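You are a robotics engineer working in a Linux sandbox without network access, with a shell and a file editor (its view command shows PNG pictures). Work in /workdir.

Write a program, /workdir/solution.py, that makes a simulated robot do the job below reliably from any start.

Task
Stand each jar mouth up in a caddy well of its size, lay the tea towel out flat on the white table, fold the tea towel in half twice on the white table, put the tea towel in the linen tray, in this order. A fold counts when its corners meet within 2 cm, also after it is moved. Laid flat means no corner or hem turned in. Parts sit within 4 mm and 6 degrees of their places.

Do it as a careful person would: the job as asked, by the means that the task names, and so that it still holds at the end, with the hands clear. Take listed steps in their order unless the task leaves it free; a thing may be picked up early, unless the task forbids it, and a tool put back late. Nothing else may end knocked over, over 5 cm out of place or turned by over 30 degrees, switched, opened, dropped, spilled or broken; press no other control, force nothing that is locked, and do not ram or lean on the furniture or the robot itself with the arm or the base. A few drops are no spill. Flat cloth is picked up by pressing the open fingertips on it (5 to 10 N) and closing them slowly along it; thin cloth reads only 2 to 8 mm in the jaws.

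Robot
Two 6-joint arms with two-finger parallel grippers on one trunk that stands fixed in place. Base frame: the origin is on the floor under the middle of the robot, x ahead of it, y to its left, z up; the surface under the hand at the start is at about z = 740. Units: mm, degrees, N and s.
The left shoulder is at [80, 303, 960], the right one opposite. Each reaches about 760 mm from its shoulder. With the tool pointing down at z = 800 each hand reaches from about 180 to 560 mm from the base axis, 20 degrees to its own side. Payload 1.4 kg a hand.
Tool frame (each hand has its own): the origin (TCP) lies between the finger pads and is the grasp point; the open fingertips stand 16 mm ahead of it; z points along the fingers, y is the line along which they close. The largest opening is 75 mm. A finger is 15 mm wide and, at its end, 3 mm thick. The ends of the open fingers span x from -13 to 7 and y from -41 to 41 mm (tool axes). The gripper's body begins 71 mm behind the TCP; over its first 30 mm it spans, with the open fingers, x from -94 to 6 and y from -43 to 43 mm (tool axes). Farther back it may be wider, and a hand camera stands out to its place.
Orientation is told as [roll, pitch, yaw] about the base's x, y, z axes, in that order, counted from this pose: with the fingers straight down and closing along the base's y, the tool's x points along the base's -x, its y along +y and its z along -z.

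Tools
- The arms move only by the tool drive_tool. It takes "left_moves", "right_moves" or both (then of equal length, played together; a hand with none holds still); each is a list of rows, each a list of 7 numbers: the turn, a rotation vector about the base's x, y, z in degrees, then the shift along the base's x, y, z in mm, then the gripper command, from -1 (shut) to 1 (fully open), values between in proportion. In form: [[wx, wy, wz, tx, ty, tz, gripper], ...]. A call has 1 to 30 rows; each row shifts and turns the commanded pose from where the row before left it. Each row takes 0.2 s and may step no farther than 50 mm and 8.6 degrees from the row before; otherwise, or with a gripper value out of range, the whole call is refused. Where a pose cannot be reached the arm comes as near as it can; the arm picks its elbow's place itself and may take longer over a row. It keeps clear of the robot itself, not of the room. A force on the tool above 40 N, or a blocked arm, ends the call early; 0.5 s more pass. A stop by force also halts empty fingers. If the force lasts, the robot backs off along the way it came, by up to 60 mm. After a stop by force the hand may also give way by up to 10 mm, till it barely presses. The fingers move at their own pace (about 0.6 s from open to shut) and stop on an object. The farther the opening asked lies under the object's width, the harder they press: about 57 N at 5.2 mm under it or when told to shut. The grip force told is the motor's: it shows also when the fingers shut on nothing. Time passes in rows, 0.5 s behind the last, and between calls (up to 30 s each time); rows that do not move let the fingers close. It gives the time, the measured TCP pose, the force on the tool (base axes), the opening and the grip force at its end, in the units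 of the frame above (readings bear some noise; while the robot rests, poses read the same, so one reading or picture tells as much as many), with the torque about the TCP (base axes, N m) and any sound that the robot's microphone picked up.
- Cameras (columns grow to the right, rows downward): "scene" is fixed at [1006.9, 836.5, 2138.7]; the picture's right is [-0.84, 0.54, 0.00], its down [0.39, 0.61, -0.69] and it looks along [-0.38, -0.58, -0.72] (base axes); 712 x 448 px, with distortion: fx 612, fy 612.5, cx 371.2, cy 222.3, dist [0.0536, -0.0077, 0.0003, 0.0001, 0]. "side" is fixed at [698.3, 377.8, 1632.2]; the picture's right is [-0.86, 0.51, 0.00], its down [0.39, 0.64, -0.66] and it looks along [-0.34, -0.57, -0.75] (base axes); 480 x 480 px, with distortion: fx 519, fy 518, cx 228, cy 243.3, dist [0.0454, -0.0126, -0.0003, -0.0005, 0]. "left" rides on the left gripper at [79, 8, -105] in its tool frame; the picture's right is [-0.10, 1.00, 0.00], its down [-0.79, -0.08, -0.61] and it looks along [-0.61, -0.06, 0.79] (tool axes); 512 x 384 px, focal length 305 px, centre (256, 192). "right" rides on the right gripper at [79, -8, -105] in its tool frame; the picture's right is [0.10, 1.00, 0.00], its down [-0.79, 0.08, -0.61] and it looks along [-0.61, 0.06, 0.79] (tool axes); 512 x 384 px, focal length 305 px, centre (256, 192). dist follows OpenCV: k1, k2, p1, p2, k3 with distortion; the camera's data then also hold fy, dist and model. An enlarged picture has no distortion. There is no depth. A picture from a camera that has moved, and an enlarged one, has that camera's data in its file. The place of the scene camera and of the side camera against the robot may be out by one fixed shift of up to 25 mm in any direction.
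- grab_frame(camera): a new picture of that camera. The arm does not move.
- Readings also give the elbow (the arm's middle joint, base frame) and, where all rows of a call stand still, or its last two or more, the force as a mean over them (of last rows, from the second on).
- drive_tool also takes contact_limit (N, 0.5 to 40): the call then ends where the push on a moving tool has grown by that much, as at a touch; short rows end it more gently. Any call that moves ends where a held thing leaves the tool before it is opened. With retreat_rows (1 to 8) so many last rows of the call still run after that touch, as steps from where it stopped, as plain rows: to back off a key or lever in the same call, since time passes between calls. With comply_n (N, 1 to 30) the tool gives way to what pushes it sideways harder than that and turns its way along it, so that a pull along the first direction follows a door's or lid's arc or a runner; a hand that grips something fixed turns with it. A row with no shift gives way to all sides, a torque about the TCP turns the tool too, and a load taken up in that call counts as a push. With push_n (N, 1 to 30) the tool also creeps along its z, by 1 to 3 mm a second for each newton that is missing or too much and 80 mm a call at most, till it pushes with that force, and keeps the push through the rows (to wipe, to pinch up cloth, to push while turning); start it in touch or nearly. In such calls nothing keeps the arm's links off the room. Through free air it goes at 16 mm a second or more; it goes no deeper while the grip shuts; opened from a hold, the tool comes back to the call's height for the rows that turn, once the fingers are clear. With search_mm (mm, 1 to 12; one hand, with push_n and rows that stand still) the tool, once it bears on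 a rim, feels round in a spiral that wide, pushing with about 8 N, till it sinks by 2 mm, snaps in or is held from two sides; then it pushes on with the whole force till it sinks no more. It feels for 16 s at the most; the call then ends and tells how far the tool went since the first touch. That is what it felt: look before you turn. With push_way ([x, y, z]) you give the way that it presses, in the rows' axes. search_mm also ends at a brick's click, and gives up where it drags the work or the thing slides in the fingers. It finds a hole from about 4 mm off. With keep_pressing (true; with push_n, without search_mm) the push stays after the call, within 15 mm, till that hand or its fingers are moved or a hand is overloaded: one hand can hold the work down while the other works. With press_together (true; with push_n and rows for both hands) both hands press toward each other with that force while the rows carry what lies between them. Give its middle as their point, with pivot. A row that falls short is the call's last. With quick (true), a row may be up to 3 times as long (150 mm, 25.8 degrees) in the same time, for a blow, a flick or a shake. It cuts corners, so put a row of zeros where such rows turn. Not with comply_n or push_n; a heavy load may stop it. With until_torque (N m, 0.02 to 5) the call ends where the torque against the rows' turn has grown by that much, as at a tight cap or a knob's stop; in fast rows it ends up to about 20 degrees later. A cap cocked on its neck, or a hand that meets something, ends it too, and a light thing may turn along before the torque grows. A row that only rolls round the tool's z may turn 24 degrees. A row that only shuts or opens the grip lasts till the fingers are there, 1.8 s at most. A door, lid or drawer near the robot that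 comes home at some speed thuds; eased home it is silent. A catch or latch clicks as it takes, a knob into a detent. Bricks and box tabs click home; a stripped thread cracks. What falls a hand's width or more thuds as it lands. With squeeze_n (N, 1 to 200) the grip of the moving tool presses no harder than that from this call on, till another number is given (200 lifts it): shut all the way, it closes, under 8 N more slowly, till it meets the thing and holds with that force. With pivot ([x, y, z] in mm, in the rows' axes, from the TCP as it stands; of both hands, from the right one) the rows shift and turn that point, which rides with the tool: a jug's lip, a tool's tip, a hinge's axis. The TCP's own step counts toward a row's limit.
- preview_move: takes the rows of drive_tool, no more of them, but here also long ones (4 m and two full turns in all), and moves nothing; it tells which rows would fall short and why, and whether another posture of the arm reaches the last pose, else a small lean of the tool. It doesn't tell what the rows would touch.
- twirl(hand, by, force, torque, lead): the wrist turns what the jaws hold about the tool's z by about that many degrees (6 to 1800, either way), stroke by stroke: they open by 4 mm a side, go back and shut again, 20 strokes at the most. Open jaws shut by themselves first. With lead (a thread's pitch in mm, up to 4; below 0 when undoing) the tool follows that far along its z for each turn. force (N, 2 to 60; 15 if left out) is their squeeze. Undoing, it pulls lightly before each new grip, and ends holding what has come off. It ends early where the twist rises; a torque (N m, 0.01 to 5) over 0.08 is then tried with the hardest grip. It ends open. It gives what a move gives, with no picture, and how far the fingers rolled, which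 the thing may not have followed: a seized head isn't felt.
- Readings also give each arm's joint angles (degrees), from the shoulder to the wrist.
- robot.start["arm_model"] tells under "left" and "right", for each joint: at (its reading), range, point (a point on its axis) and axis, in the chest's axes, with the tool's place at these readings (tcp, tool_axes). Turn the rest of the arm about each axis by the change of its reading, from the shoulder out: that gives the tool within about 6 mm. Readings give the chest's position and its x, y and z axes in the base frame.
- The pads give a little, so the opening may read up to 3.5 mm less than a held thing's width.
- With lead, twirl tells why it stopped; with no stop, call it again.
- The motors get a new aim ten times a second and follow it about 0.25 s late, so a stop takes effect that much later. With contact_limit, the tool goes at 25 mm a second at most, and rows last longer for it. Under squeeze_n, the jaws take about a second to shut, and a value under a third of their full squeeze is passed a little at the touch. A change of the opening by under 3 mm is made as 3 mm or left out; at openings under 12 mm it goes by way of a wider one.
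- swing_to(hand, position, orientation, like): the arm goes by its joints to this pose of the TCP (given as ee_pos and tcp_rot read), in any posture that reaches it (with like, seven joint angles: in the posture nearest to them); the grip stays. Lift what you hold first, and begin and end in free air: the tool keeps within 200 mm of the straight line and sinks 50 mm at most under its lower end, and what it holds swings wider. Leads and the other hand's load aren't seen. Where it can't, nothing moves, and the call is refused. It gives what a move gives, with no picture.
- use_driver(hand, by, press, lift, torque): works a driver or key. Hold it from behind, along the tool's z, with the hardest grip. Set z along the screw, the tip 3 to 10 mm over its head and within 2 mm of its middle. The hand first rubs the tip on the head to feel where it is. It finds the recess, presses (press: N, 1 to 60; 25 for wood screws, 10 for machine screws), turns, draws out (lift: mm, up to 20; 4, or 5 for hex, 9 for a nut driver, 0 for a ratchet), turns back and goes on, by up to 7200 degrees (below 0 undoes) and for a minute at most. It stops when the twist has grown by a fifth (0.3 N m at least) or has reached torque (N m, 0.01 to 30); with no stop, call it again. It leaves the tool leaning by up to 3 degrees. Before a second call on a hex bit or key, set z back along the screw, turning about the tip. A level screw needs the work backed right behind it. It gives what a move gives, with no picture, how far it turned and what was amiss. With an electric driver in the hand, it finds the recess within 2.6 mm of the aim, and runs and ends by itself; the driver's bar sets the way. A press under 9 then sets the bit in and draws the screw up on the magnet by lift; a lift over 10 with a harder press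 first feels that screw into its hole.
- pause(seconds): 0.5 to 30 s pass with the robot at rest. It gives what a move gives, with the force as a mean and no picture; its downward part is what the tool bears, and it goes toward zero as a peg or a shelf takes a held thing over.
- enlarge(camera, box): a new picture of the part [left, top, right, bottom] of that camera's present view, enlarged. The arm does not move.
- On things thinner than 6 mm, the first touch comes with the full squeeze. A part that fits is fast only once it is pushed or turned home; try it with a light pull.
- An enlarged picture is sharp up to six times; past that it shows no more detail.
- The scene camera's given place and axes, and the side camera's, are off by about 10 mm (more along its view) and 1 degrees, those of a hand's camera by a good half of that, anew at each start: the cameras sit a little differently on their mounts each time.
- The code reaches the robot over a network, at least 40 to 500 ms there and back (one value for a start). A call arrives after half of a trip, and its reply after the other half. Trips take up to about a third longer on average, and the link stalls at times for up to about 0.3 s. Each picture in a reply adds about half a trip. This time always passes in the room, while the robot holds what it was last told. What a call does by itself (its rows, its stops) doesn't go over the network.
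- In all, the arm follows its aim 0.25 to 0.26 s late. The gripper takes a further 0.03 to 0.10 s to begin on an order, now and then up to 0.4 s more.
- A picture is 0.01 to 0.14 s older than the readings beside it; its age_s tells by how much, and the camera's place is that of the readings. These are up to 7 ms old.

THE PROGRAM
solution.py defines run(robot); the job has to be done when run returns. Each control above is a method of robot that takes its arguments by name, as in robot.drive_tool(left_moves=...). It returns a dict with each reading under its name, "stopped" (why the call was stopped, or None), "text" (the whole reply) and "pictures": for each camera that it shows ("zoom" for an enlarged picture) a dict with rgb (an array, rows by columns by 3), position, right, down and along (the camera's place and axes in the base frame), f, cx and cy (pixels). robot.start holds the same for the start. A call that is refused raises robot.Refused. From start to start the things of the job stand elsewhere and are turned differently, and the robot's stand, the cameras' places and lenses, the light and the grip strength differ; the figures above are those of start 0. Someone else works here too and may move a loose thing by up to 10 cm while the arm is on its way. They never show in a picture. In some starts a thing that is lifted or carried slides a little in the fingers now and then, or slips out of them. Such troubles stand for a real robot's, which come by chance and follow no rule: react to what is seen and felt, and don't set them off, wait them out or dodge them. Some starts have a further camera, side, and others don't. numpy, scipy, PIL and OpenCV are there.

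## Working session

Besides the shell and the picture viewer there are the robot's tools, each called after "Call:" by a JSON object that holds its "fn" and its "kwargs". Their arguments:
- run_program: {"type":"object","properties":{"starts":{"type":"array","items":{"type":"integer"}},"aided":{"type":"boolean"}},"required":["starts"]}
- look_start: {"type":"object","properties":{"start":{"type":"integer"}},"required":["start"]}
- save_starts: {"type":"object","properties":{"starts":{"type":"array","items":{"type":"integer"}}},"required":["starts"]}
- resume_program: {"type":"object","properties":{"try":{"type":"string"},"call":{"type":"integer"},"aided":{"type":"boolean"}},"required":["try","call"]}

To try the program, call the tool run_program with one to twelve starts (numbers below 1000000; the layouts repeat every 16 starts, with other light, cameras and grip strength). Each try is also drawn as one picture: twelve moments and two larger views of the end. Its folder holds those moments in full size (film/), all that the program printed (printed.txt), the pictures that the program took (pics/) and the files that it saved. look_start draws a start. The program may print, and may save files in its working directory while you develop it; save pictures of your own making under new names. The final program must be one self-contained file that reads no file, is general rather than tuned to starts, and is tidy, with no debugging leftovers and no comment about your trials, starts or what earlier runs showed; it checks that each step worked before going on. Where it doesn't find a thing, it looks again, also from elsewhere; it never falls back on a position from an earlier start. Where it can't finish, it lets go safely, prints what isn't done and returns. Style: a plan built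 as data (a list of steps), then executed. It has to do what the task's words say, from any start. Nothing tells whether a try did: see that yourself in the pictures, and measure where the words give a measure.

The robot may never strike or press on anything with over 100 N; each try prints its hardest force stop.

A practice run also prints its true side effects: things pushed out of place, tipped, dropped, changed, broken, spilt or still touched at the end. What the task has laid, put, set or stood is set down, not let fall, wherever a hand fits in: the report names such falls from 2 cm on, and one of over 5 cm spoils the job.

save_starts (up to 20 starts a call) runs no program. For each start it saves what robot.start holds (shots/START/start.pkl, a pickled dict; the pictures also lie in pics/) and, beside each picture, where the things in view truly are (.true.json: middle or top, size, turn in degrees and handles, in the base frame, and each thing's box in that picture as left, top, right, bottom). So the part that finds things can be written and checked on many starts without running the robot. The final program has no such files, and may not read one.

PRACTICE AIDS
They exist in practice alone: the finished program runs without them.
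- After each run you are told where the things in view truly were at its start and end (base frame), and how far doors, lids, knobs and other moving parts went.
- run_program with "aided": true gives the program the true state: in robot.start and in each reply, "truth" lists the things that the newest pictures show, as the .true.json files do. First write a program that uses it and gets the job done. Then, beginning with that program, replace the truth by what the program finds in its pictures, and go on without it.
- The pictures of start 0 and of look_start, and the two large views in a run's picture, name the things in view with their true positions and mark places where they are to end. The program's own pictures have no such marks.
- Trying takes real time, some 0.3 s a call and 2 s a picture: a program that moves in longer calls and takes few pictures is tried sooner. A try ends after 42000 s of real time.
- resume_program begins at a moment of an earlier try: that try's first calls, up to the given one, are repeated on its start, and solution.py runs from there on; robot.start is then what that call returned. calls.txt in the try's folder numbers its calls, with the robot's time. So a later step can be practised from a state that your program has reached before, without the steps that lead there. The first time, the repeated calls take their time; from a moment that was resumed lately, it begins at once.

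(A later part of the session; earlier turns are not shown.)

```bash
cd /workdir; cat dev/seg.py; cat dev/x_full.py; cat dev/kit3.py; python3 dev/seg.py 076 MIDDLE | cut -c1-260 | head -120
```

```text
import sys,re,glob
for d in sorted(glob.glob('/workdir/runs/%s*'%sys.argv[1])):
    s=d.split('start')[-1]; on=False
    if len(sys.argv)>3 and s not in sys.argv[3:]: continue
    for l in open(d+'/out.txt'):
        l=l.replace('array(','').replace('.,',',').replace('.])',']').replace("'",''); l=re.sub(r'[ ,]+',' ',l).replace('[ ','[').strip()
        m=re.match(r'\[(\d+) \d+s r(\d+) c(\d+)\] (.*)',l)
        if not m: continue
        n,r,c,t=m.groups()
        if t.startswith('HAUL') and 'Hooking' not in t: on=bool(re.match(sys.argv[2],t.split()[2]))
        if t.startswith(('SAVED','STEP')): on=False
        if on: print(s if t.startswith('HAUL') else '  ',n,t[:230])
TIME_CAP=6600
class Enough(Exception): pass
def instrument(robot,st):
    if robot.truth: trace_jars(robot,st)
    watch_work(st,'folds')
    old=TowelWork.haul
    def haul(self,choices):
        if time.time()-SPY.t0>TIME_CAP: raise Enough()
        return old(self,choices)
    TowelWork.haul=haul
    trace('better_places',lambda r,*a:[(round(c),m[:2].round(),round(bearing(ax[:,0])/DEG)) for c,m,ax in r] or ...)
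    trace('has_moved',lambda r,*a:r or ...,Towel)
    if robot.truth:
        plain,vetoed=FLAT.fits,[]
        def fits(tw):
            if not plain(tw): return False
            if tw.tag in vetoed: return False
            c=towel_truth(st,SPY)
            if len(vetoed)<2 and (norm(tw.corners[:,None,:2]-c[:,:2]).min(0).max()>16 or c[:,2].max()>754) and not hasattr(st,'flat_done'):
                vetoed.append(tw.tag); say('VETO flat'); return False
            st.flat_done=True; return True
        FLAT.fits=fits
def experiment(robot):
    plain=make_plan
    def traced_plan(st):
        instrument(robot,st); plan=plain(st)
        for k,step in enumerate(plan):
            def action(f=step.action,step=step,k=k):
                say('STEP',step.aim)
                try: f()
                except Trouble as e: say('STEP FAILED',e); raise
                except Enough: raise
                except Exception: print(traceback.format_exc()); raise
                save(st,'step%d'%k)
            step.action=action
        return plan
    globals()['make_plan']=traced_plan
    lenient()
    try: real_run(robot)
    except Enough: say('ENOUGH')
def towel_truth(st,robot):
    t=robot.known['tea towel']; f=truth_map(st,robot)
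    return np.array([f(c) for c in t['own_corners']])
def draw_towel(st,tw,name,true=None,haul=None):
    g=Grid(tw.middle,280,1.25); im=np.dstack([g.merge(tw.views,CLOTH_Z,lambda c:c[...,k]) for k in (2,1,0)])
    im=np.ascontiguousarray(np.clip(im*1.1,0,255).astype(np.uint8)); P=lambda p:tuple(g.to_cells(p).round().astype(int).tolist())
    for p in tw.outline: cv2.circle(im,P(p),0,(0,255,255),1)
    for a,b,al in [(h.start,h.end,h.alignment) for h in tw.hems()]:
        cv2.line(im,P(a),P(b),(0,200,0) if al>.4 else (0,0,255),1); cv2.putText(im,'%.0f %.2f'%(norm(b-a),al),P((a+b)/2-left_of(unit(b-a))*25-[40,0,0]),0,.45,(0,0,0),1)
    if true is not None:
        for k,c in enumerate(true): cv2.circle(im,P(c),3,(255,0,255),-1); cv2.putText(im,'%d:%.0f'%(k,c[2]-740),P(c),0,.45,(255,0,255),1)
    if haul:
        for p in haul.pulls.values(): u=heading(p.outward[0])*p.kind.opening/2; s=p.track[0]+p.kind.lead*heading(p.outward[0]); cv2.line(im,P(s-u),P(s+u),(0,100,255),3); cv2.line(im,P(p.track[0]),P(p.track[-1]),(0,100,255),1)
    cv2.putText(im,name[:-4],(3,14),0,.5,(0,0,220),1); cv2.imwrite(name,im)
def kind_name(k): return next((n for n,v in globals().items() if isinstance(v,Pinch) and (v.opening,v.lead,v.drop)==(k.opening,k.lead,k.drop)),'?').replace('_PINCH','')
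def show_haul(h):
    return '%s %s c%.1f gap%.0f turn%.0f '%(type(h).__name__,kind_name(h.pulls[h.arms[0]].kind),h.cost,min(h.mutual_gap,999),h.turn/DEG)+' '.join('%s %s>%s'%(p.arm.name[0],p.track[0,:2].astype(int),p.track[-1,:2].astype(int)) for p in h.pulls.values())
def restore(robot,path):
    import types
    m=types.ModuleType('sol'); sys.modules['sol']=m; m.__dict__.update({k:v for k,v in globals().items() if isinstance(v,type)})
    st,known=pickle.load(open(path,'rb')); st.rig.robot=robot; robot.known={**known,**robot.known}; return st
def take_over(robot,path):
    st=restore(robot,path)
    for a in st.arms: a.take(robot.start); a.opening=a.width; st.rig.resync(a)
    return st
FILM=[]; CLOSE_UPS=True
def film(st,around,cams,label='',name='film1.png',cols=5):
    for c in cams:
        v=st.look(st.cameras[c.strip('!')]) if c.endswith('!') else st.look(st.cameras[c],around) if c in st.cameras else None
        im=np.zeros((234,312,3),np.uint8)
        if v:
            x=v.rgb[0:255,86:426] if c.endswith('!') else v.rgb; k=min(312/x.shape[1],234/x.shape[0]); x=cv2.resize(x,None,fx=k,fy=k,interpolation=cv2.INTER_AREA)[:234,:312]; im[:x.shape[0],:x.shape[1]]=x[...,::-1]
        cv2.putText(im,f'{label} {c}',(3,14),0,.5,(0,0,220),1); FILM.append(im)
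    r=FILM+[0*FILM[0]]*(-len(FILM)%cols); cv2.imwrite(name,np.vstack([np.hstack(r[i:i+cols]) for i in range(0,len(r),cols)]))
def local(c,way): return ((c-c.mean(0))@np.array([way,left_of(way),UP]).T).round().astype(int).tolist()
def gaps(c):
    d=norm(c[:,None]-c); return [int(round(d[i,j])) for i,j in ((0,1),(3,2),(0,3),(1,2),(0,2),(1,3))]
def state(st):
    if not SPY.truth: return ()
    c=towel_truth(st,SPY); return (c-[0,0,740]).round().astype(int).tolist(),gaps(c)
def grips(h): return [(a.name[0],a.width,round(a.grip_force)) for a in h.arms]
def variant():
    n=int(open('/tmp/variant').read()); open('/tmp/variant','w').write(str(n+1)); say('VARIANT',n); return n
def watch_work(st,filming=True):
    """logging around the real code"""
    def seen(tw,*a,**k):
        tw.tag='t%03d'%SPY.n; c=towel_truth(st,SPY) if SPY.truth else None; draw_towel(st,tw,tw.tag+'.png',c); st.last_towel=tw
        r=tw.tag,'area %.2f seen %.2f rag %.0f'%(tw.area/TOWEL_AREA,tw.share_seen,tw.raggedness),'sides',side_lengths(tw.corners).round()
        if SPY.truth: r+=('true',gaps(c),(c[:,2]-740).round(),'err',norm(tw.corners[:,None,:2]-c[:,:2]).min(0).round(),SPY.known['tea towel'].get('lies_open'))
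        save(st,tw.tag)
        if tw.raggedness<25 and CLOSE_UPS:
            for q in tw.corners:
                for a in st.arms:
                    cam=st.cameras[a.name]
                    if cam.clear_of_fingers(q[None],a.camera(a.joints[None]),10).all(): st.look(cam,surroundings(q,55))
        return r
    trace('see_towel',seen)
    def sighted(s,h,arm):
        mark=h.pulls[arm].mark; t=''
        if not mark: return ...
        if SPY.truth: c=towel_truth(st,SPY); t=((c[np.argsort(norm(c-mark.corner))[:2]]-mark.corner)@mark.hems.T).round().tolist()
        return arm.name,(mark.hems@s).round(1),'true corners',t
    trace('sight',sighted,Haul)
    def shot(h,label,cams):
        if filming and not isinstance(h,Slide) and (filming!='folds' or h.pulls[h.arms[0]].kind.strictness>3): film(st,surroundings(at_height(np.mean([p.track[-1] for p in h.pulls.values()],0),TABLE_Z),190),cams,label)
    miss=lambda h,arms,k:[(a.tip-a.tip_at(h.posture(a,k))).round().astype(int).tolist() for a in arms]
    trace('pinch',lambda r,h,arms:(shot(h,'shut',[arms[0].name+'!']),miss(h,arms,1),grips(h),*state(st))[1:],Haul)
    trace('gather',lambda r,h,arms,k:...,Haul)
    trace('carry',lambda r,h:(miss(h,h.arms,-2),grips(h),*state(st)),Haul)
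    def wrap_run(C):
        old=C.run
        def run(h,towel):
            say('HAUL',show_haul(h))
            if getattr(towel,'tag',0) and C is not Hooking: draw_towel(st,towel,towel.tag+'.png',towel_truth(st,SPY) if SPY.truth else None,h)
            try: old(h,towel)
            except Trouble as e: say('haul TROUBLE',e); raise
            shot(h,'free',[h.arms[0].name+'!'] if C is Hooking else ['scene'])
            if SPY.truth:
                way=unit(at_height(h.pulls[h.arms[-1]].sweep,0.)+1e-6); c=towel_truth(st,SPY); say('done',*state(st),grips(h) if C is Hooking else '',('local',local(c,way)) if np.ptp(c,axis=0).max()<80 else '')
        C.run=run
    for C in (Haul,Slide,Hooking,Doubling): wrap_run(C)
    trace('send',lambda r,*a,**k:r and r[:150] or ...,Rig)
def lenient():
    FLAT.least=(285,365); FLAT.raggedness=20; HALVED.least,HALVED.most,HALVED.raggedness=(170,285),(215,335),25
    QUARTERED.least,QUARTERED.most,QUARTERED.raggedness=(110,140),(200,240),40
33 237 HAUL Haul MIDDLE c1.2 gap62 turn-1 r [439 -135]>[563 -132] l [436 139]>[563 163]
   243 sight (right [10 0] true corners [[12.0 -8.0] [2.0 304.0]])
   244 sight (left [5 -0] true corners [[2.0 6.0] [12.0 318.0]])
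   253 pinch ([[-2 1 5] [-2 -1 7]] [(r 2.1 60) (l 2.1 60)] [[290 -168 1] [611 -152 1] [606 163 1] [274 142 8]] [321 333 311 315 458 448])
   256 carry ([[-3 2 0] [-3 -1 0]] [(r 2.1 60) (l 2.1 60)] [[402 -146 2] [405 -122 1] [398 179 1] [403 164 11]] [24 19 310 301 325 286])
   259 done [[403 -146 2] [405 -122 1] [395 178 1] [401 164 11]] [24 18 310 300 324 286]
34 233 HAUL Haul MIDDLE c1.0 gap52 turn-3 r [427 -112]>[551 -139] l [412 160]>[551 155]
   239 sight (right [1 -0] true corners [[7.0 -6.0] [1.0 307.0]])
   240 sight (left [1 -1] true corners [[1.0 2.0] [7.0 315.0]])
   249 pinch ([[1 0 9] [4 2 11]] [(r 2.8 7) (l 2.4 18)] [[248 -141 4] [602 -126 1] [594 189 1] [238 175 1]] [354 356 316 315 478 472])
   252 carry ([[-4 2 0] [-3 -1 3]] [(r 2.8 7) (l 2.4 18)] [[364 -147 4] [374 -144 1] [381 171 1] [373 169 5]] [11 9 316 314 318 313])
   255 done [[364 -146 5] [374 -144 1] [381 171 1] [373 169 5]] [11 9 315 314 317 313]
36 278 HAUL Haul MIDDLE c1.5 gap51 turn3 r [512 -111]>[560 -147] l [524 154]>[560 142]
   284 sight (right [5 -4] true corners [[8.0 -9.0] [-1.0 296.0]])
   285 sight (left [2 0] true corners [[-1.0 7.0] [8.0 312.0]])
   292 pinch ([[1 -1 7] [2 1 7]] [(r 2.4 23) (l 2.1 37)] [[340 -124 6] [688 -145 3] [717 160 1] [366 192 1]] [348 353 317 307 472 465])
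   295 carry ([[-3 2 -1] [-4 -2 -1]] [(r 2.4 23) (l 2.1 36)] [[382 -152 16] [391 -161 6] [375 151 1] [395 162 1]] [16 23 315 312 303 323])
   298 done [[382 -152 16] [391 -161 6] [374 150 1] [394 162 1]] [16 23 315 311 302 323]
36 850 HAUL Haul MIDDLE c1.4 gap49 turn2 r [438 -131]>[557 -144] l [446 138]>[557 139]
   856 sight (right [4 -6] true corners [[43.0 30.0] [-1.0 314.0]])
   857 sight (left [-3 3] true corners [[-1.0 -7.0] [43.0 276.0]])
   866 pinch ([[0 -4 6] [-1 2 6]] [(r 2.8 15) (l 2.4 16)] [[630 161 8] [277 161 5] [267 -147 1] [589 -129 1]] [353 323 293 308 476 427])
   869 carry ([[-3 -1 1] [-3 1 -5]] [(r 2.8 15) (l 2.4 16)] [[383 153 11] [381 147 16] [381 -160 1] [412 -143 3]] [8 35 297 307 313 292])
   872 done [[381 153 7] [378 147 13] [381 -160 1] [412 -143 3]] [9 35 297 307 313 292]
37 456 HAUL Haul MIDDLE c1.6 gap52 turn-3 r [428 -131]>[555 -186] l [412 143]>[555 113]
   462 sight (right [-1 -1] true corners [[28.0 18.0] [8.0 316.0]])
   463 sight (left [-4 -2] true corners [[8.0 -4.0] [28.0 294.0]])
   470 pinch ([[-3 -1 7] [2 3 8]] [(r 2.5 23) (l 2.3 56)] [[596 176 9] [253 133 5] [303 -173 1] [583 -125 1]] [346 284 302 310 456 419])
   473 carry ([[-2 2 1] [-1 -3 0]] [(r 2.5 23) (l 2.3 56)] [[391 128 1] [383 107 8] [397 -202 3] [407 -174 7]] [24 31 302 309 331 281])
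   476 done [[391 128 1] [383 107 8] [397 -202 3] [406 -174 8]] [24 30 302 309 331 281]
38 379 HAUL Haul MIDDLE c1.0 gap60 turn1 r [503 -116]>[551 -160] l [509 159]>[551 137]
   385 sight (right [-4 -0] true corners [[-3.0 7.0] [8.0 310.0]])
   386 sight (left [-0 1] true corners [[8.0 3.0] [-3.0 305.0]])
   395 pinch ([[-1 1 6] [-3 -1 3]] [(r 1.9 60) (l 2.6 15)] [[690 -135 1] [340 -118 1] [369 193 1] [678 177 1]] [351 309 312 313 459 449])
   398 carry ([[-1 3 0] [-2 -5 0]] [(r 1.9 61) (l 2.6 16)] [[378 -170 3] [381 -161 4] [393 150 15] [380 143 9]] [10 16 312 311 320 303])
   401 done [[376 -170 4] [379 -162 5] [396 147 16] [383 141 10]] [9 16 311 309 318 302]
39 553 HAUL Haul MIDDLE c1.0 gap54 turn3 r [480 -111]>[551 -138] l [496 161]>[551 156]
   559 sight (right [-3 0] true corners [[6.0 9.0] [-3.0 317.0]])
   560 sight (left [-3 -3] true corners [[-3.0 -8.0] [6.0 300.0]])
   571 pinch ([[3 3 9] [-3 3 7]] [(r 2.5 26) (l 2.5 14)] [[680 184 1] [347 200 1] [312 -112 7] [659 -130 1]] [333 347 315 313 472 453])
   574 carry ([[-3 0 1] [-2 -4 -1]] [(r 2.5 26) (l 2.5 14)] [[374 166 3] [398 176 1] [375 -136 11] [398 -137 8]] [26 23 304 313 302 313])
   577 done [[372 166 3] [395 176 1] [376 -134 11] [399 -136 8]] [25 22 303 311 300 312]
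40 739 HAUL Haul MIDDLE c1.1 gap99 turn0 r [426 -122]>[550 -150] l [427 149]>[550 154]
   745 sight (right [6 1] true corners [[9.0 3.0] [12.0 311.0]])
   746 sight (left [3 1] true corners [[12.0 -3.0] [9.0 305.0]])
   753 pinch ([[-2 1 7] [0 -2 10]] [(r 2.3 36) (l 2.3 17)] [[267 -149 7] [594 -141 13] [597 169 3] [262 156 14]] [327 335 305 310 458 446])
   756 carry ([[-2 1 0] [-2 -2 1]] [(r 2.3 37) (l 2.3 17)] [[385 -158 7] [444 -90 1] [369 158 1] [382 147 14]] [90 21 305 259 316 245])
   759 done [[385 -158 7] [443 -90 1] [370 158 1] [382 147 14]] [89 20 305 258 316 245]
47 336 HAUL Haul MIDDLE c1.3 gap54 turn-1 r [458 -156]>[551 -161] l [454 116]>[551 129]
   342 sight (right [6 7] true corners [[3.0 11.0] [-0.0 315.0]])
   343 sight (left [2 -3] true corners [[-0.0 -6.0] [3.0 298.0]])
   350 pinch ([[-3 0 6] [0 2 5]] [(r 2.9 9) (l 2.6 15)] [[647 145 2] [301 136 1] [292 -172 1] [639 -168 6]] [346 347 313 308 476 454])
   353 carry ([[-1 2 1] [-2 -3 0]] [(r 2.9 9) (l 2.6 15)] [[368 154 1] [406 145 4] [386 -162 10] [356 -160 1]] [39 31 314 307 317 308])
   356 done [[368 154 1] [405 145 4] [386 -162 10] [356 -160 1]] [38 31 314 307 317 308]
47 801 HAUL Haul MIDDLE c1.6 gap44 turn0 r [377 -162]>[550 -168] l [378 111]>[550 135]
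   807 sight (right [4 1] true corners [[-1.0 5.0] [29.0 316.0]])
   808 sight (left [4 -0] true corners [[29.0 -6.0] [-1.0 305.0]])
   815 pinch ([[-5 -2 6] [-5 3 10]] [(r 2.6 18) (l 2.6 27)] [[561 -179 1] [215 -173 11] [212 138 3] [531 132 1]] [346 319 312 311 471 439])
   818 carry ([[0 0 1] [-4 -3 1]] [(r 2.6 19) (l 2.6 28)] [[393 -169 9] [391 -164 18] [389 142 12] [380 136 27]] [10 18 306 306 311 300])
   821 done [[393 -168 10] [391 -164 19] [389 142 12] [380 136 27]] [10 18 305 306 310 300]
```

```bash
cd /workdir; python3 dev/seg.py 076 'HOOK|TOWING' | cut -c1-250 | head -130
```

```text
33 295 HAUL Doubling HOOK c20.1 gap47 turn4 l [479 53]>[566 65] r [456 -59]>[548 -74]
   298 sight (left [2 -13] true corners [[-4.0 -1.0] [19.0 5.0]])
33 298 HAUL Hooking HOOK c8.7 gap25 turn-59 l [400 141]>[479 53] r [336 42]>[340 57]
   304 sight (right [-4 -4] true corners [[-4.0 -1.0] [19.0 5.0]])
   311 pinch ([[0 -18 8]] [(l 46.3 0) (r 7.0 51)] [[326 65 41] [349 61 2] [632 90 1] [619 83 11]] [46 18 296 285 310 272])
   323 done [[327 120 17] [344 95 1] [633 88 1] [618 82 12]] [34 20 294 289 309 275] [(l 2.3 60) (r 63.7 0)]
   325 sight (right [-12 -15] true corners [[18.0 -2.0] [-2.0 -25.0]])
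   334 pinch ([[5 -2 14]] [(l 2.3 60) (r 2.9 60)] [[328 109 16] [348 93 1] [634 65 1] [621 60 11]] [30 17 297 287 309 275])
   337 carry ([[0 0 3] [0 3 4]] [(l 2.3 60) (r 3.1 60)] [[479 130 25] [487 97 4] [454 132 3] [468 125 1]] [40 16 27 48 33 34])
   342 done [[476 130 26] [486 98 4] [454 132 3] [468 125 1]] [40 16 27 47 32 33] (local [[0 10 18] [24 -14 -4] [-20 2 -6] [-4 2 -8]])
33 361 HAUL Haul TOWING c4.1 gap999 turn15 r [489 -46]>[451 -422]
   372 pinch ([[1 16 1]] [(r 3.6 15)] [[469 120 26] [480 88 4] [446 120 3] [461 114 1]] [40 16 27 47 33 32])
   373 carry ([[0 4 -1]] [(r 3.4 14)] [[383 -253 24] [403 -286 9] [362 -267 5] [386 -250 5]] [41 29 19 45 32 40])
   376 done [[383 -252 23] [403 -285 9] [362 -266 5] [386 -250 5]] [41 29 18 45 31 39] (local [[-11 -1 12] [21 20 -2] [3 -21 -6] [-13 2 -6]])
34 288 HAUL Doubling HOOK c18.6 gap49 turn0 l [492 31]>[571 76] r [476 -84]>[553 -60]
   291 sight (left [0 -2] true corners [[3.0 2.0] [2.0 -9.0]])
34 291 HAUL Hooking HOOK c7.9 gap25 turn-59 l [408 114]>[492 31] r [351 11]>[353 27]
   297 sight (right [-0 -11] true corners [[3.0 2.0] [2.0 -9.0]])
   304 pinch ([[-3 -13 9]] [(l 45.6 0) (r 3.6 19)] [[338 41 9] [356 51 1] [639 58 1] [639 65 4]] [23 8 303 283 302 283])
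   317 done [[344 63 5] [341 72 1] [639 58 1] [637 65 3]] [10 8 293 299 295 296] [(l 2.4 54) (r 64.4 0)]
   319 sight (right [-14 -15] true corners [[6.0 1.0] [3.0 -8.0]])
   328 pinch ([[8 2 18]] [(l 2.4 54) (r 2.8 54)] [[350 56 9] [341 65 1] [637 29 1] [634 32 3]] [15 5 284 298 288 294])
   332 carry ([[1 -3 4] [4 5 4]] [(l 2.4 54) (r 2.8 54)] [[480 133 11] [446 119 2] [460 133 2] [471 129 1]] [39 12 14 21 22 28])
   337 done [[476 133 11] [442 118 3] [455 133 2] [467 130 1]] [39 12 14 20 23 28] (local [[12 11 7] [-12 -17 -1] [-6 2 -2] [6 4 -3]])
34 355 HAUL Haul TOWING c3.3 gap999 turn12 r [493 -39]>[388 -428]
   374 pinch ([[5 15 14]] [(r 3.6 7)] [[420 78 16] [409 78 1] [423 100 1] [436 100 1]] [19 13 31 26 27 35])
   375 carry ([[0 3 -1]] [(r 3.6 6)] [[306 -299 17] [303 -297 5] [326 -266 6] [339 -261 5]] [12 14 52 38 40 50])
   378 done [[305 -296 16] [303 -295 5] [327 -264 6] [340 -259 5]] [11 14 51 38 39 51] (local [[17 -14 8] [16 -16 -3] [-14 8 -2] [-19 21 -3]])
37 512 HAUL Doubling HOOK c23.0 gap45 turn5 l [457 -90]>[531 11] r [432 -200]>[513 -123]
   515 sight (left [6 4] true corners [[7.0 8.0] [37.0 20.0]])
37 515 HAUL Hooking HOOK c9.2 gap25 turn-59 l [379 -1]>[457 -90] r [314 -99]>[317 -84]
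   521 sight (right [5 2] true corners [[7.0 8.0] [37.0 20.0]])
   530 pinch ([[5 -18 11]] [(l 46.2 0) (r 2.9 12)] [[627 -78 1] [607 -72 8] [316 -84 9] [338 -93 9]] [22 24 289 292 312 270])
   542 done [[619 -72 1] [594 -67 8] [315 -63 8] [329 -74 11]] [27 18 291 279 305 265] [(l 2.3 56) (r 64.3 0)]
   544 sight (right [-5 -6] true corners [[12.0 16.0] [27.0 25.0]])
   555 pinch ([[12 -3 21]] [(l 2.3 56) (r 1.9 56)] [[624 -83 1] [595 -82 8] [314 -70 7] [330 -76 8]] [30 17 294 281 310 265])
   559 carry ([[0 -5 6] [1 5 1]] [(l 2.5 56) (r 1.9 57)] [[402 76 17] [449 73 3] [411 54 15] [431 34 11]] [49 29 51 44 23 43])
   564 done [[401 68 12] [448 64 1] [411 43 13] [432 26 12]] [48 26 51 44 26 42] (local [[-27 6 2] [16 23 -8] [-7 -12 4] [18 -18 2]])
37 583 HAUL Haul TOWING c3.2 gap999 turn10 r [448 -105]>[371 -546]
   606 pinch ([[7 14 15]] [(r 4.0 56)] [[396 47 12] [443 42 1] [399 14 8] [419 3 9]] [49 22 50 53 34 47])
   608 carry ([[-1 0 0]] [(r 3.8 56)] [[279 -397 13] [325 -384 13] [285 -441 7] [310 -434 18]] [48 28 48 70 44 52])
   611 done [[278 -396 13] [324 -382 13] [281 -438 7] [308 -432 18]] [48 30 47 71 43 52] (local [[-14 -21 0] [-32 23 0] [28 -14 -6] [19 12 5]])
38 438 HAUL Doubling HOOK c19.0 gap47 turn8 l [488 -25]>[571 77] r [457 -136]>[553 -58]
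   441 sight (left [-1 -5] true corners [[-1.0 16.0] [-11.0 15.0]])
38 441 HAUL Hooking HOOK c7.7 gap24 turn-59 l [415 67]>[488 -25] r [345 -26]>[349 -10]
   447 sight (right [-6 0] true corners [[-1.0 16.0] [-11.0 15.0]])
   460 pinch ([[6 -20 14]] [(l 45.8 0) (r 2.9 12)] [[335 -13 13] [343 -14 14] [633 -12 14] [626 5 11]] [8 19 291 290 298 283])
   472 done [[334 30 6] [340 13 20] [624 -7 13] [614 9 12]] [23 20 281 285 293 273] [(l 2.2 60) (r 63.7 0)]
   474 sight (right [-15 -15] true corners [[-5.0 -2.0] [4.0 14.0]])
   518 pinch TROUBLE the fingers do not catch the towel
   518 haul TROUBLE the fingers do not catch the towel
38 534 HAUL Doubling HOOK c17.4 gap45 turn11 l [477 -22]>[571 81] r [442 -129]>[553 -62]
   537 sight (left [-2 7] true corners [[-3.0 1.0] [8.0 15.0]])
38 537 HAUL Hooking HOOK c6.1 gap23 turn-59 l [407 72]>[477 -22] r [333 -18]>[338 -3]
   543 sight (right [-2 2] true corners [[-3.0 1.0] [8.0 15.0]])
   554 pinch ([[3 -25 13]] [(l 46.1 0) (r 3.2 60)] [[326 -12 16] [330 -13 32] [624 -13 13] [617 3 11]] [17 18 291 295 298 288])
   567 done [[342 49 1] [351 44 13] [612 -8 13] [604 8 12]] [16 18 265 266 276 255] [(l 2.6 60) (r 64.3 0)]
   569 sight (right [-15 -15] true corners [[10.0 -16.0] [20.0 -13.0]])
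   579 pinch ([[9 1 21]] [(l 2.6 60) (r 2.6 60)] [[344 49 1] [347 41 10] [607 -23 16] [602 -8 15]] [12 16 265 267 273 260])
   583 carry ([[0 -5 6] [0 7 5]] [(l 2.6 60) (r 2.2 60)] [[461 146 1] [485 133 7] [491 151 1] [489 156 3]] [28 5 30 20 30 24])
   588 done [[463 137 1] [486 125 9] [494 142 1] [492 147 3]] [27 6 30 21 31 24] (local [[-18 -10 -2] [8 -11 6] [7 9 -2] [3 12 0]])
38 605 HAUL Haul TOWING c3.7 gap999 turn22 r [491 -39]>[408 -470]
   626 pinch ([[2 20 8]] [(r 3.8 11)] [[445 111 1] [467 101 6] [490 127 1] [490 132 2]] [25 5 50 36 48 39])
   627 carry ([[-5 1 -3]] [(r 3.8 12)] [[322 -328 8] [348 -335 16] [421 -259 46] [417 -266 48]] [28 8 120 109 126 102])
   630 done [[324 -322 7] [350 -327 15] [420 -273 59] [418 -278 61]] [28 6 117 99 120 96]
40 794 HAUL Doubling HOOK c17.3 gap42 turn11 l [467 -25]>[570 69] r [432 -131]>[552 -63]
   797 sight (left [6 -1] true corners [[-2.0 3.0] [66.0 66.0]])
40 797 HAUL Hooking HOOK c6.4 gap22 turn-59 l [400 70]>[467 -25] r [324 -19]>[330 -4]
   803 sight (right [-2 -9] true corners [[-2.0 3.0] [66.0 66.0]])
   810 pinch ([[-2 -19 11]] [(l 45.6 0) (r 3.5 10)] [[325 -3 26] [376 -41 1] [628 -19 1] [596 -14 19]] [69 37 272 253 305 223])
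   825 done [[302 7 10] [387 -53 1] [633 -24 1] [588 -13 16]] [105 48 287 247 332 205] [(l 1.6 53) (r 64.0 0)]
   827 sight (right [5 13] true corners [[-13.0 30.0] [83.0 71.0]])
   844 pinch ([[8 -3 16]] [(l 1.6 53) (r 2.0 53)] [[298 -6 12] [389 -58 1] [629 -45 1] [589 -30 15]] [106 45 292 240 334 202])
   847 carry ([[0 -1 -1] [-1 2 0]] [(l 1.6 53) (r 2.0 53)] [[414 77 12] [422 -87 21] [466 -22 1] [488 123 5]] [164 146 87 81 113 220])
   852 done [[415 83 13] [404 -82 19] [460 -19 1] [488 123 4]] [166 145 83 86 113 222]
47 389 HAUL Doubling HOOK c21.4 gap43 turn9 l [440 -79]>[569 75] r [402 -204]>[551 -66]
   392 sight (left [7 7] true corners [[8.0 3.0] [9.0 32.0]])
47 392 HAUL Hooking HOOK c8.7 gap27 turn-59 l [370 15]>[440 -79] r [296 -76]>[301 -61]
   398 sight (right [9 5] true corners [[8.0 3.0] [9.0 32.0]])
   400 resync
   401 resync
   401 send right hand out of reach approached as far as the arm can
   403 resync
   404 resync
   404 send right hand out of reach approached as far as the arm can
   404 pinch TROUBLE a move fell short: right hand out of reach approached as far as the arm can
   404 haul TROUBLE a move fell short: right hand out of reach approached as far as the arm can
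   404 haul TROUBLE a move fell short: right hand out of reach approached as far as the arm can
47 421 HAUL Doubling HOOK c21.6 gap45 turn9 l [440 -79]>[569 75] r [404 -204]>[551 -67]
   424 sight (left [-2 7] true corners [[8.0 2.0] [8.0 32.0]])
47 424 HAUL Hooking HOOK c8.9 gap23 turn-59 l [370 14]>[440 -79] r [297 -77]>[302 -62]
   430 sight (right [1 4] true corners [[8.0 2.0] [8.0 32.0]])
   437 pinch ([[-4 -12 10]] [(l 45.6 0) (r 3.0 24)] [[590 -62 1] [579 -102 3] [295 -61 24] [286 -57 7]] [42 20 304 288 296 297])
   448 done [[582 -61 1] [574 -101 3] [294 -52 23] [311 -32 1]] [41 35 272 285 289 271] [(l 1.9 60) (r 64.2 0)]
   450 sight (right [-15 -15] true corners [[20.0 5.0] [7.0 28.0]])
   458 pinch ([[6 -3 19]] [(l 1.9 60) (r 1.8 60)] [[583 -69 1] [566 -114 3] [302 -71 34] [306 -33 1]] [48 51 279 270 283 272])
   461 carry ([[-2 -1 4] [-4 2 2]] [(l 1.9 60) (r 1.8 60)] [[476 158 22] [467 96 2] [441 83 16] [464 143 4]] [66 66 26 32 83 47])
   466 done [[484 170 5] [464 101 2] [437 93 16] [463 150 2]] [72 65 29 31 91 49] (local [[1 47 -1] [14 -24 -4] [-7 -43 10] [-8 20 -4]])
47 483 HAUL Haul TOWING c4.0 gap999 turn33 r [451 -21]>[293 -527]
   494 pinch ([[10 14 8]] [(r 3.4 60)] [[478 164 5] [458 93 2] [435 88 13] [455 143 2]] [74 60 31 26 88 50])
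   495 carry ([[-1 3 -1]] [(r 3.0 60)] [[212 -354 23] [241 -354 19] [216 -434 14] [203 -378 5]] [29 58 32 83 81 47])
   498 done [[211 -354 22] [241 -353 18] [215 -430 13] [201 -377 5]] [30 55 30 81 77 48] (local [[-25 -6 8] [-25 24 4] [51 -2 -2] [-2 -16 -10]])
47 856 HAUL Doubling HOOK c19.6 gap43 turn11 l [460 -57]>[570 69] r [424 -161]>[552 -61]
   859 sight (left [2 2] true corners [[7.0 12.0] [11.0 14.0]])
47 859 HAUL Hooking HOOK c6.1 gap26 turn-59 l [392 38]>[460 -57] r [316 -51]>[322 -36]
   865 sight (right [0 -4] true corners [[7.0 12.0] [11.0 14.0]])
   872 pinch ([[3 -16 11]] [(l 45.4 0) (r 3.8 14)] [[314 -30 26] [321 -34 40] [616 -61 7] [614 -41 18]] [16 23 300 297 303 294])
   885 done [[320 16 5] [321 -4 30] [612 -59 6] [604 -39 22]] [32 27 290 297 301 286] [(l 3.0 60) (r 63.7 0)]
   887 sight (right [-10 -14] true corners [[4.0 -15.0] [9.0 5.0]])
   896 pinch ([[11 -2 17]] [(l 3.0 60) (r 2.6 60)] [[320 16 3] [316 -13 25] [604 -86 6] [604 -62 20]] [37 28 295 297 302 292])
   902 carry ([[0 -7 9] [1 6 5]] [(l 2.9 60) (r 2.7 60)] [[514 137 21] [490 107 41] [465 126 2] [471 122 1]] [44 7 50 50 54 46])
   907 done [[503 141 26] [487 110 35] [461 125 2] [465 120 1]] [36 6 50 44 51 41] (local [[14 26 10] [13 -9 19] [-16 -7 -14] [-10 -10 -15]])
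47 924 HAUL Haul TOWING c3.1 gap999 turn19 r [488 -41]>[293 -531]
   935 pinch ([[7 13 9]] [(r 8.2 43)] [[506 130 26] [488 101 36] [465 115 2] [468 110 1]] [36 6 50 43 51 41])
   936 carry ([[1 0 -2]] [(r 2.4 8)] [[302 -351 52] [309 -372 31] [329 -306 15] [346 -307 1]] [31 22 80 71 64 81])
   939 done [[301 -352 53] [310 -370 32] [329 -306 18] [344 -308 1]] [29 23 81 68 64 77] (local [[18 -20 27] [36 -11 6] [-28 8 -8] [-26 23 -25]])
```

```bash
cd /workdir; cat src/10_arm.py src/20_rig.py
```

```text
# --------------------------------------------------------------------------------------------- arm

SHOULDER_OUT, UPPER_ARM, FOREARM, WRIST_LINK = 20.0, 264.0, 252.25, 74.0
FOREARM_BEND = 13.76 * DEG
WRIST_TO_TCP = np.array([44.0, 0.0, 166.4])
JOINT_LOW = np.array([-146, -86, 24, -87, -87, -117]) * DEG
JOINT_HIGH = np.array([146, 116, 172, 87, 87, 117]) * DEG
JOINT_RESERVE = np.array([6, 5, 7, 3, 5, 3]) * DEG
LEAST_WRIST_OUT = 80.0
STIFFNESS = np.array([80.0, 80.0, 80.0, 10.0, 10.0, 10.0])  # N m per radian of lag
FRICTION_LAG = np.array([0.35, 0.75, 0.5, 0.8, 0.8, 0.85]) * DEG
FRICTION_PER_LOAD = np.array([0, 0.05, 0.08, 0, 0, 0]) * DEG
GEAR_PLAY = np.array([0.19, 0.04, 0.05, 0.08, 0.06, 0.05]) * DEG
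SAG_PER_LOAD = np.array([0, 0.05, 0.05, 0.45, 0.45, 0]) * DEG
FULL_OPENING = 75.0
FINGERTIP = np.array([0.0, 0.0, 16.0])
CAMERA_MOUNT = {
    "left": (np.array([79.3, 7.9, -104.7]), from_rotvec(np.array([-28.45, -31.37, 91.73]) * DEG)),
    "right": (np.array([79.3, -7.9, -104.7]), from_rotvec(np.array([-30.55, -27.72, 81.1]) * DEG)),
}

# Balls (x, y, z, radius; tool axes) that cover the hand. A finger's y counts from its pad.
FINGER_BALLS = np.array([
    [-1, 1.5, 13, 3], [4, 2, 6, 3], [-11, 2, 5, 3], [2, 4, -12, 5], [-20, 4, -13, 5],
    [-1, 8, -34, 8], [-36, 8, -33, 8], [-6, 12, -58, 13], [-42, 12, -57, 13], [-80, 12, -61, 13]])
HAND_BALLS = np.array([
    [-20, -22, -85, 28], [-20, 22, -85, 28], [-68, -22, -85, 28], [-68, 22, -85, 28],
    [-50, 0, -122, 42], [-44, 0, -166, 36], [-44, 0, -205, 38],
    [88, 0, -117, 27], [52, 0, -126, 12], [18, 0, -136, 12]])
LIMB_RADII = np.array([46, 46, 46, 46, 46, 46, 46, 66, 52, 50, 46])
LIMB_SWAY = 8.0
FINGER_COUNT = 2 * len(FINGER_BALLS)
HAND_COUNT = FINGER_COUNT + len(HAND_BALLS)

TRUNK_MIDDLE, TRUNK_HALF = np.array([57.0, 0.0]), np.array([123.0, 463.0])
TRUNK_BOTTOM, TRUNK_TOP = 838.0, 892.0
MAST_PLACE, MAST_RADIUS = np.array([-40.0, 0.0]), 35.0


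class Arm:
    """Kinematics of one arm, with what has been learnt of its joints and its camera.

    Joint angles are the true ones unless a name says `read`. The motors' readings differ from
    them by fixed offsets, by sag under gravity and by gear play.
    """

    def __init__(self, name, reading):
        self.name = name
        self.side = 1 if name == "left" else -1
        self.base = np.array([60.0, 300.0 * self.side, 960.0])
        self.offset = np.zeros(6)
        self.mount_error = np.zeros(6)
        self.sense = np.zeros(6)
        self.friction = np.ones(6)
        self.take(reading)
        self.aim = self.read.copy()
        self.opening = self.width

    def take(self, reading):
        position = np.array(reading[self.name + "_ee_pos"], float)
        turn = Rotation.from_euler("xyz", reading[self.name + "_tcp_rot"], degrees=True)
        self.read = self.inverse(position, turn.as_matrix() @ attitude(0, 0))
        self.angles = list(reading[self.name + "_joint angles"])
        self.width = reading[self.name + "_width"]
        self.grip_force = reading[self.name + "_grip_force"]
        self.force = np.array(reading[self.name + "_ft_force"], float)

    @property
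    def joints(self):
        return self.to_true(self.read, self.sense)

    @property
    def pose(self):
        return self.forward(self.joints)

    @property
    def tip(self):
        return self.tip_at(self.joints)

    def tip_at(self, q):
        position, tool = self.forward(q)
        return position + tool @ FINGERTIP

    def to_true(self, read, sense):
        return read + self.offset + SAG_PER_LOAD * self.gravity_load(read) - GEAR_PLAY * sense

    def to_read(self, joints, sense):
        return joints - self.offset - SAG_PER_LOAD * self.gravity_load(joints) + GEAR_PLAY * sense

    def dead_band(self, joints):
        """How far each joint trails its command while it moves."""
        return self.friction * (FRICTION_LAG + FRICTION_PER_LOAD * abs(self.gravity_load(joints)))

    def chain(self, q):
        """A point on each joint's axis, those axes, and the tool's pose."""
        q = np.moveaxis(np.asarray(q, float), -1, 0)
        swivel = turn_about(2, q[0])
        out, across = swivel[..., 0], swivel[..., 1]

        def link(length, pitch):
            return length * (np.sin(pitch)[..., None] * out + np.cos(pitch)[..., None] * UP)

        shoulder = self.base + SHOULDER_OUT * out
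        elbow = shoulder + link(UPPER_ARM, q[1])
        wrist = elbow + link(FOREARM, q[1] + q[2] - FOREARM_BEND)
        pitched = swivel @ turn_about(1, q[1] + q[2] + q[3])
        hub = wrist + WRIST_LINK * pitched[..., 2]
        tool = pitched @ turn_about(0, q[4]) @ turn_about(2, q[5])
        points = np.stack([self.base + 0 * out, shoulder, elbow, wrist, hub, hub], axis=-2)
        axes = np.stack([swivel[..., 2], across, across, across, pitched[..., 0], tool[..., 2]], -2)
        return points, axes, hub + tool @ WRIST_TO_TCP, tool

    def forward(self, q):
        return self.chain(q)[2:]

    def inverse(self, position, tool):
        """Joint angles for tool poses; the elbow comes out straight where they are too far."""
        hub = position - tool @ WRIST_TO_TCP - self.base
        swivel = bearing(hub)
        local = turn_about(2, -swivel) @ tool
        pitch = np.arctan2(local[..., 0, 2], local[..., 2, 2]) % (2 * np.pi)
        out = norm(hub[..., :2]) - SHOULDER_OUT - WRIST_LINK * np.sin(pitch)
        up = hub[..., 2] - WRIST_LINK * np.cos(pitch)
        cosine = (out ** 2 + up ** 2 - UPPER_ARM ** 2 - FOREARM ** 2) / (2 * UPPER_ARM * FOREARM)
        bend = np.arccos(np.clip(cosine, -1, 1))
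        shoulder = np.arctan2(out, up) - np.arctan2(
            FOREARM * np.sin(bend), UPPER_ARM + FOREARM * np.cos(bend))
        elbow = bend + FOREARM_BEND
        return np.stack([swivel, shoulder, elbow, pitch - shoulder - elbow,
                         np.arcsin(np.clip(-local[..., 1, 2], -1, 1)),
                         np.arctan2(local[..., 1, 0], local[..., 1, 1])], axis=-1)

    def reach_tip(self, tip, tool):
        """Joint angles that bring the point between the fingertips to `tip`."""
        return self.inverse(tip - tool @ FINGERTIP, tool)

    def shift_tip(self, q, shift):
        """Postures like q with the fingertips shifted; the hand leans over where the joints would run out."""
        leans = np.outer(np.arange(0, 40, 2), [1, -1]).reshape(-1, *[1] * q.ndim) * DEG
        postures = self.reach_tip(self.tip_at(q) + shift, self.forward(q + leans * np.eye(6)[3])[1])
        slack = np.minimum(self.slack(postures), np.minimum(self.slack(q), 0) - DEG)
        return np.take_along_axis(postures, slack.argmax(axis=0)[None, ..., None], axis=0)[0]

    def slack(self, q):
        """The least angle that any joint has left of its working range; below 0 out of reach."""
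        read = q - self.offset
        pitches = np.cumsum(read[..., 1:4], axis=-1) - [0, FOREARM_BEND, 0]
        wrist_out = SHOULDER_OUT + np.sin(pitches) @ [UPPER_ARM, FOREARM, WRIST_LINK]
        ranges = np.minimum(read - JOINT_LOW, JOINT_HIGH - read) - JOINT_RESERVE
        return np.minimum(ranges.min(axis=-1), (wrist_out - LEAST_WRIST_OUT) / UPPER_ARM)

    def jacobian(self, q, point):
        """How a point that rides on the tool shifts, and how the tool turns, with each joint."""
        points, axes, _, _ = self.chain(q)
        return np.vstack([np.cross(axes, point - points).T, axes.T])

    def gravity_load(self, q):
        """The torque of the arm's own weight on each joint, in N m."""
        points, axes, _, tool = self.chain(q)
        middles = (points[..., 1:4, :] + points[..., 2:5, :]) / 2
        links = [(middles[..., 0, :], 1.5, 2), (middles[..., 1, :], 1.0, 3),
                 (middles[..., 2, :], 0.8, 4), (points[..., 4, :] + 70 * tool[..., 2], 0.8, 6)]
        load = np.zeros(np.shape(q))
        for middle, mass, carriers in links:
            moment = np.cross(middle[..., None, :] - points, -9.81e-3 * mass * UP)
            load[..., :carriers] += (moment * axes).sum(axis=-1)[..., :carriers]
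        return load

    def camera_in_tool(self):
        place, axes = CAMERA_MOUNT[self.name]
        return place + self.mount_error[:3], from_rotvec(self.mount_error[3:]) @ axes

    def camera(self, q):
        position, tool = self.forward(q)
        place, axes = self.camera_in_tool()
        return position + tool @ place, tool @ axes

    def balls(self, q, opening):
        """Centres and radii of balls that cover the fingers, the hand and the arm, in this order."""
        points, axes, position, tool = self.chain(q)
        finger = FINGER_BALLS + [0, opening / 2, 0, 0]
        hand = np.vstack([finger, finger * [1, -1, 1, 1], HAND_BALLS])
        shoulder, elbow, wrist, hub = np.moveaxis(points[..., 1:5, :], -2, 0)
        crest = elbow + 55 * unit(np.cross(wrist - elbow, axes[..., 2, :]))
        limb = [hub - 65 * axes[..., 4, :]]
        limb += [wrist + t * (crest - wrist) for t in np.linspace(0, 1, 6)]
        limb += [elbow + t * (shoulder - elbow) for t in np.linspace(0, 0.6, 4)]
        centres = position[..., None, :] + hand[:, :3] @ np.swapaxes(tool, -1, -2)
        return (np.concatenate([centres, np.stack(limb, axis=-2)], axis=-2),
                np.concatenate([hand[:, 3], LIMB_RADII]))

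    def own_gap(self, centres, radii):
        """Distance from the hand to the arm's own shoulder."""
        return (norm(centres - self.base) - radii)[..., :HAND_COUNT].min(axis=-1) - 80


# ------------------------------------------------------------------------------------------ motion

ROW_SHIFT, ROW_TURN, ROWS_PER_CALL = 48.0, 8.3 * DEG, 30


def row_lengths(arm, joints):
    """The length of each step of a joint path, in rows at full speed."""
    position, tool = arm.forward(joints)
    turn = norm(to_rotvec(tool[1:] @ np.swapaxes(tool[:-1], 1, 2)))
    swing = abs(np.diff(joints, axis=0)).max(axis=1) / 1.3
    return np.maximum(norm(np.diff(position, axis=0)) / ROW_SHIFT, np.maximum(turn, swing) / ROW_TURN)


def resample(values, stations, wanted):
    return np.stack([np.interp(wanted, stations, column) for column in np.transpose(values)], axis=1)


class Rig:
    """Moves the two arms along joint paths, making up for the friction of their soft joints."""

    def __init__(self, robot):
        self.robot = robot
        self.arms = [Arm(name, robot.start) for name in ("left", "right")]

    def other(self, arm):
        return self.arms[arm is self.arms[0]]

    def call(self, control, **arguments):
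        try:
            reply = getattr(self.robot, control)(**arguments)
        except self.robot.Refused as refusal:
            raise Trouble(f"{control} was refused: {refusal}") from refusal
        if "left_ee_pos" in reply:
            for arm in self.arms:
                arm.take(reply)
        return reply

    def send(self, aims, openings=None, **options):
        """Commands, for each arm, a series of joint aims (as read), one row each, and perhaps of openings.

        Returns why the arms did not get through it, if they did not.
        """
        series = {}
        for arm, joints in aims.items():
            jaws = np.full(len(joints), arm.opening) if openings is None else openings
            series[arm] = np.column_stack([[arm.aim, *np.clip(joints, JOINT_LOW, JOINT_HIGH)], [jaws[0], *jaws]])
        while True:
            lengths = np.max([row_lengths(arm, s[:, :6]) for arm, s in series.items()], axis=0)
            if lengths.max() <= 1:
                break
            steps = np.hstack([0] + [i + np.arange(1, n + 1) / n for i, n in enumerate(lengths // 1 + 1)])
            series = {arm: resample(s, np.arange(len(s)), steps) for arm, s in series.items()}
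        for first in range(0, len(lengths), ROWS_PER_CALL):
            parts = {arm: s[first:first + ROWS_PER_CALL + 1] for arm, s in series.items()}
            reply = self.call("drive_tool", **options, **{arm.name + "_moves": self.rows(arm, part) for arm, part in parts.items()})
            for arm, part in parts.items():
                arm.aim, arm.opening = part[-1, :6], part[-1, 6]
            fault = reply["stopped"] or next((key for key in reply if "out of reach" in key), None)
            if fault:
                for arm in self.arms:
                    self.resync(arm)
                if "left the tool" in fault:
                    raise Slip("something slipped from the fingers")
                return fault
        return None

    @staticmethod
    def rows(arm, series):
        position, tool = arm.forward(series[:, :6])
        turns = to_rotvec(tool[1:] @ np.swapaxes(tool[:-1], 1, 2)) / DEG
        grips = np.clip(2 * series[1:, 6] / FULL_OPENING - 1, -1, 1)
        return np.column_stack([turns, np.diff(position, axis=0), grips]).tolist()

    def follow(self, paths, speed=1.0, press=0.0, rest=1, sliding=False, opening=None):
        """Runs equally long joint paths together; `press` is a downward force and `opening` that of the jaws at their end."""
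        paths = {arm: np.vstack([arm.joints, path]) for arm, path in paths.items()}
        lengths = np.max([row_lengths(arm, path) for arm, path in paths.items()], axis=0)
        stations = np.concatenate([[0], np.cumsum(lengths + 1e-6)])
        pace = np.concatenate([[0.6], np.ones(int(stations[-1] / (0.92 * speed))), [0.55, 0.2]])
        wanted = stations[-1] * np.cumsum(pace) / pace.sum()
        aims, steady = {}, {}
        for arm, path in paths.items():
            joints = resample(path, stations, wanted)
            senses = self.senses(path[0], joints, arm.sense)
            aim = arm.to_read(joints, senses) + senses * arm.dead_band(joints)
            torque = arm.jacobian(joints[-1], arm.forward(joints[-1])[0])[2] * -press / 1000
            aims[arm] = np.vstack([aim + sliding * torque / STIFFNESS] + [aim[-1] + torque / STIFFNESS] * rest)
            arm.sense = senses[-1]
            steady[arm] = (joints[-1] - joints[max(len(joints) - 6, 0)]) * arm.sense > 3 * DEG
        shares = np.pad(wanted / wanted[-1], (1, rest), constant_values=(0, 1))[:-1]
        fault = self.send(aims, opening and arm.opening + shares * (opening - arm.opening))
        if fault and any(norm(arm.tip - arm.tip_at(path[-1])) > 35 for arm, path in paths.items()):
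            raise Trouble(f"a move fell short: {fault}")
        if not (press or fault):
            for arm, moved in steady.items():
                ratio = (arm.aim - arm.read) * arm.sense / arm.dead_band(arm.read)
                arm.friction[moved] *= np.clip(ratio[moved], 0.6, 1.6) ** 0.2

    @staticmethod
    def senses(start, joints, sense):
        """The direction in which each joint is travelling at each point of a path."""
        farthest, senses = start, []
        for q in joints:
            sense = np.where(abs(q - farthest) > 0.08 * DEG, np.sign(q - farthest), sense)
            farthest = np.where((q - farthest) * sense > 0, q, farthest)
            senses.append(sense)
        return np.array(senses)

    def settle(self, goals, within=1.0, point=FINGERTIP, tries=4):
        """Nudges sticking joints till a point on each tool is that near to where it should be."""
        for _ in range(tries):
            aims = {}
            for arm, goal in goals.items():
                (position, tool), (wanted, axes) = arm.pose, arm.forward(goal)
                error = goal - arm.joints
                near = norm(position + tool @ point - wanted - axes @ point) < within
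                if near and abs(error).max() < within * 0.8 * DEG:
                    continue
                moving = abs(error) > 0.07 * DEG
                sense = np.where(moving, np.sign(error), arm.sense)
                reversal = (sense - arm.sense) * (0.85 * arm.dead_band(goal) + GEAR_PLAY)
                aims[arm] = [arm.aim + moving * error + reversal] * 2
                arm.sense = sense
            if not aims:
                return
            self.send(aims)

    def set_jaws(self, openings, **options):
        for arm, opening in openings.items():
            arm.opening = opening
        self.send({arm: [arm.aim] * 2 for arm in openings}, **options)

    def resync(self, arm):
        """Makes the command known again after a call that has shifted it by itself."""
        position, tool = arm.forward(arm.read)
        angles = Rotation.from_matrix(tool @ attitude(0, 0).T).as_euler("xyz", degrees=True)
        arm.aim, arm.sense = arm.read.copy(), np.zeros(6)
        self.call("swing_to", hand=arm.name, position=position.tolist(), orientation=angles.tolist(),
                  like=arm.angles)

    def wait(self, seconds):
        self.call("pause", seconds=seconds)
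```

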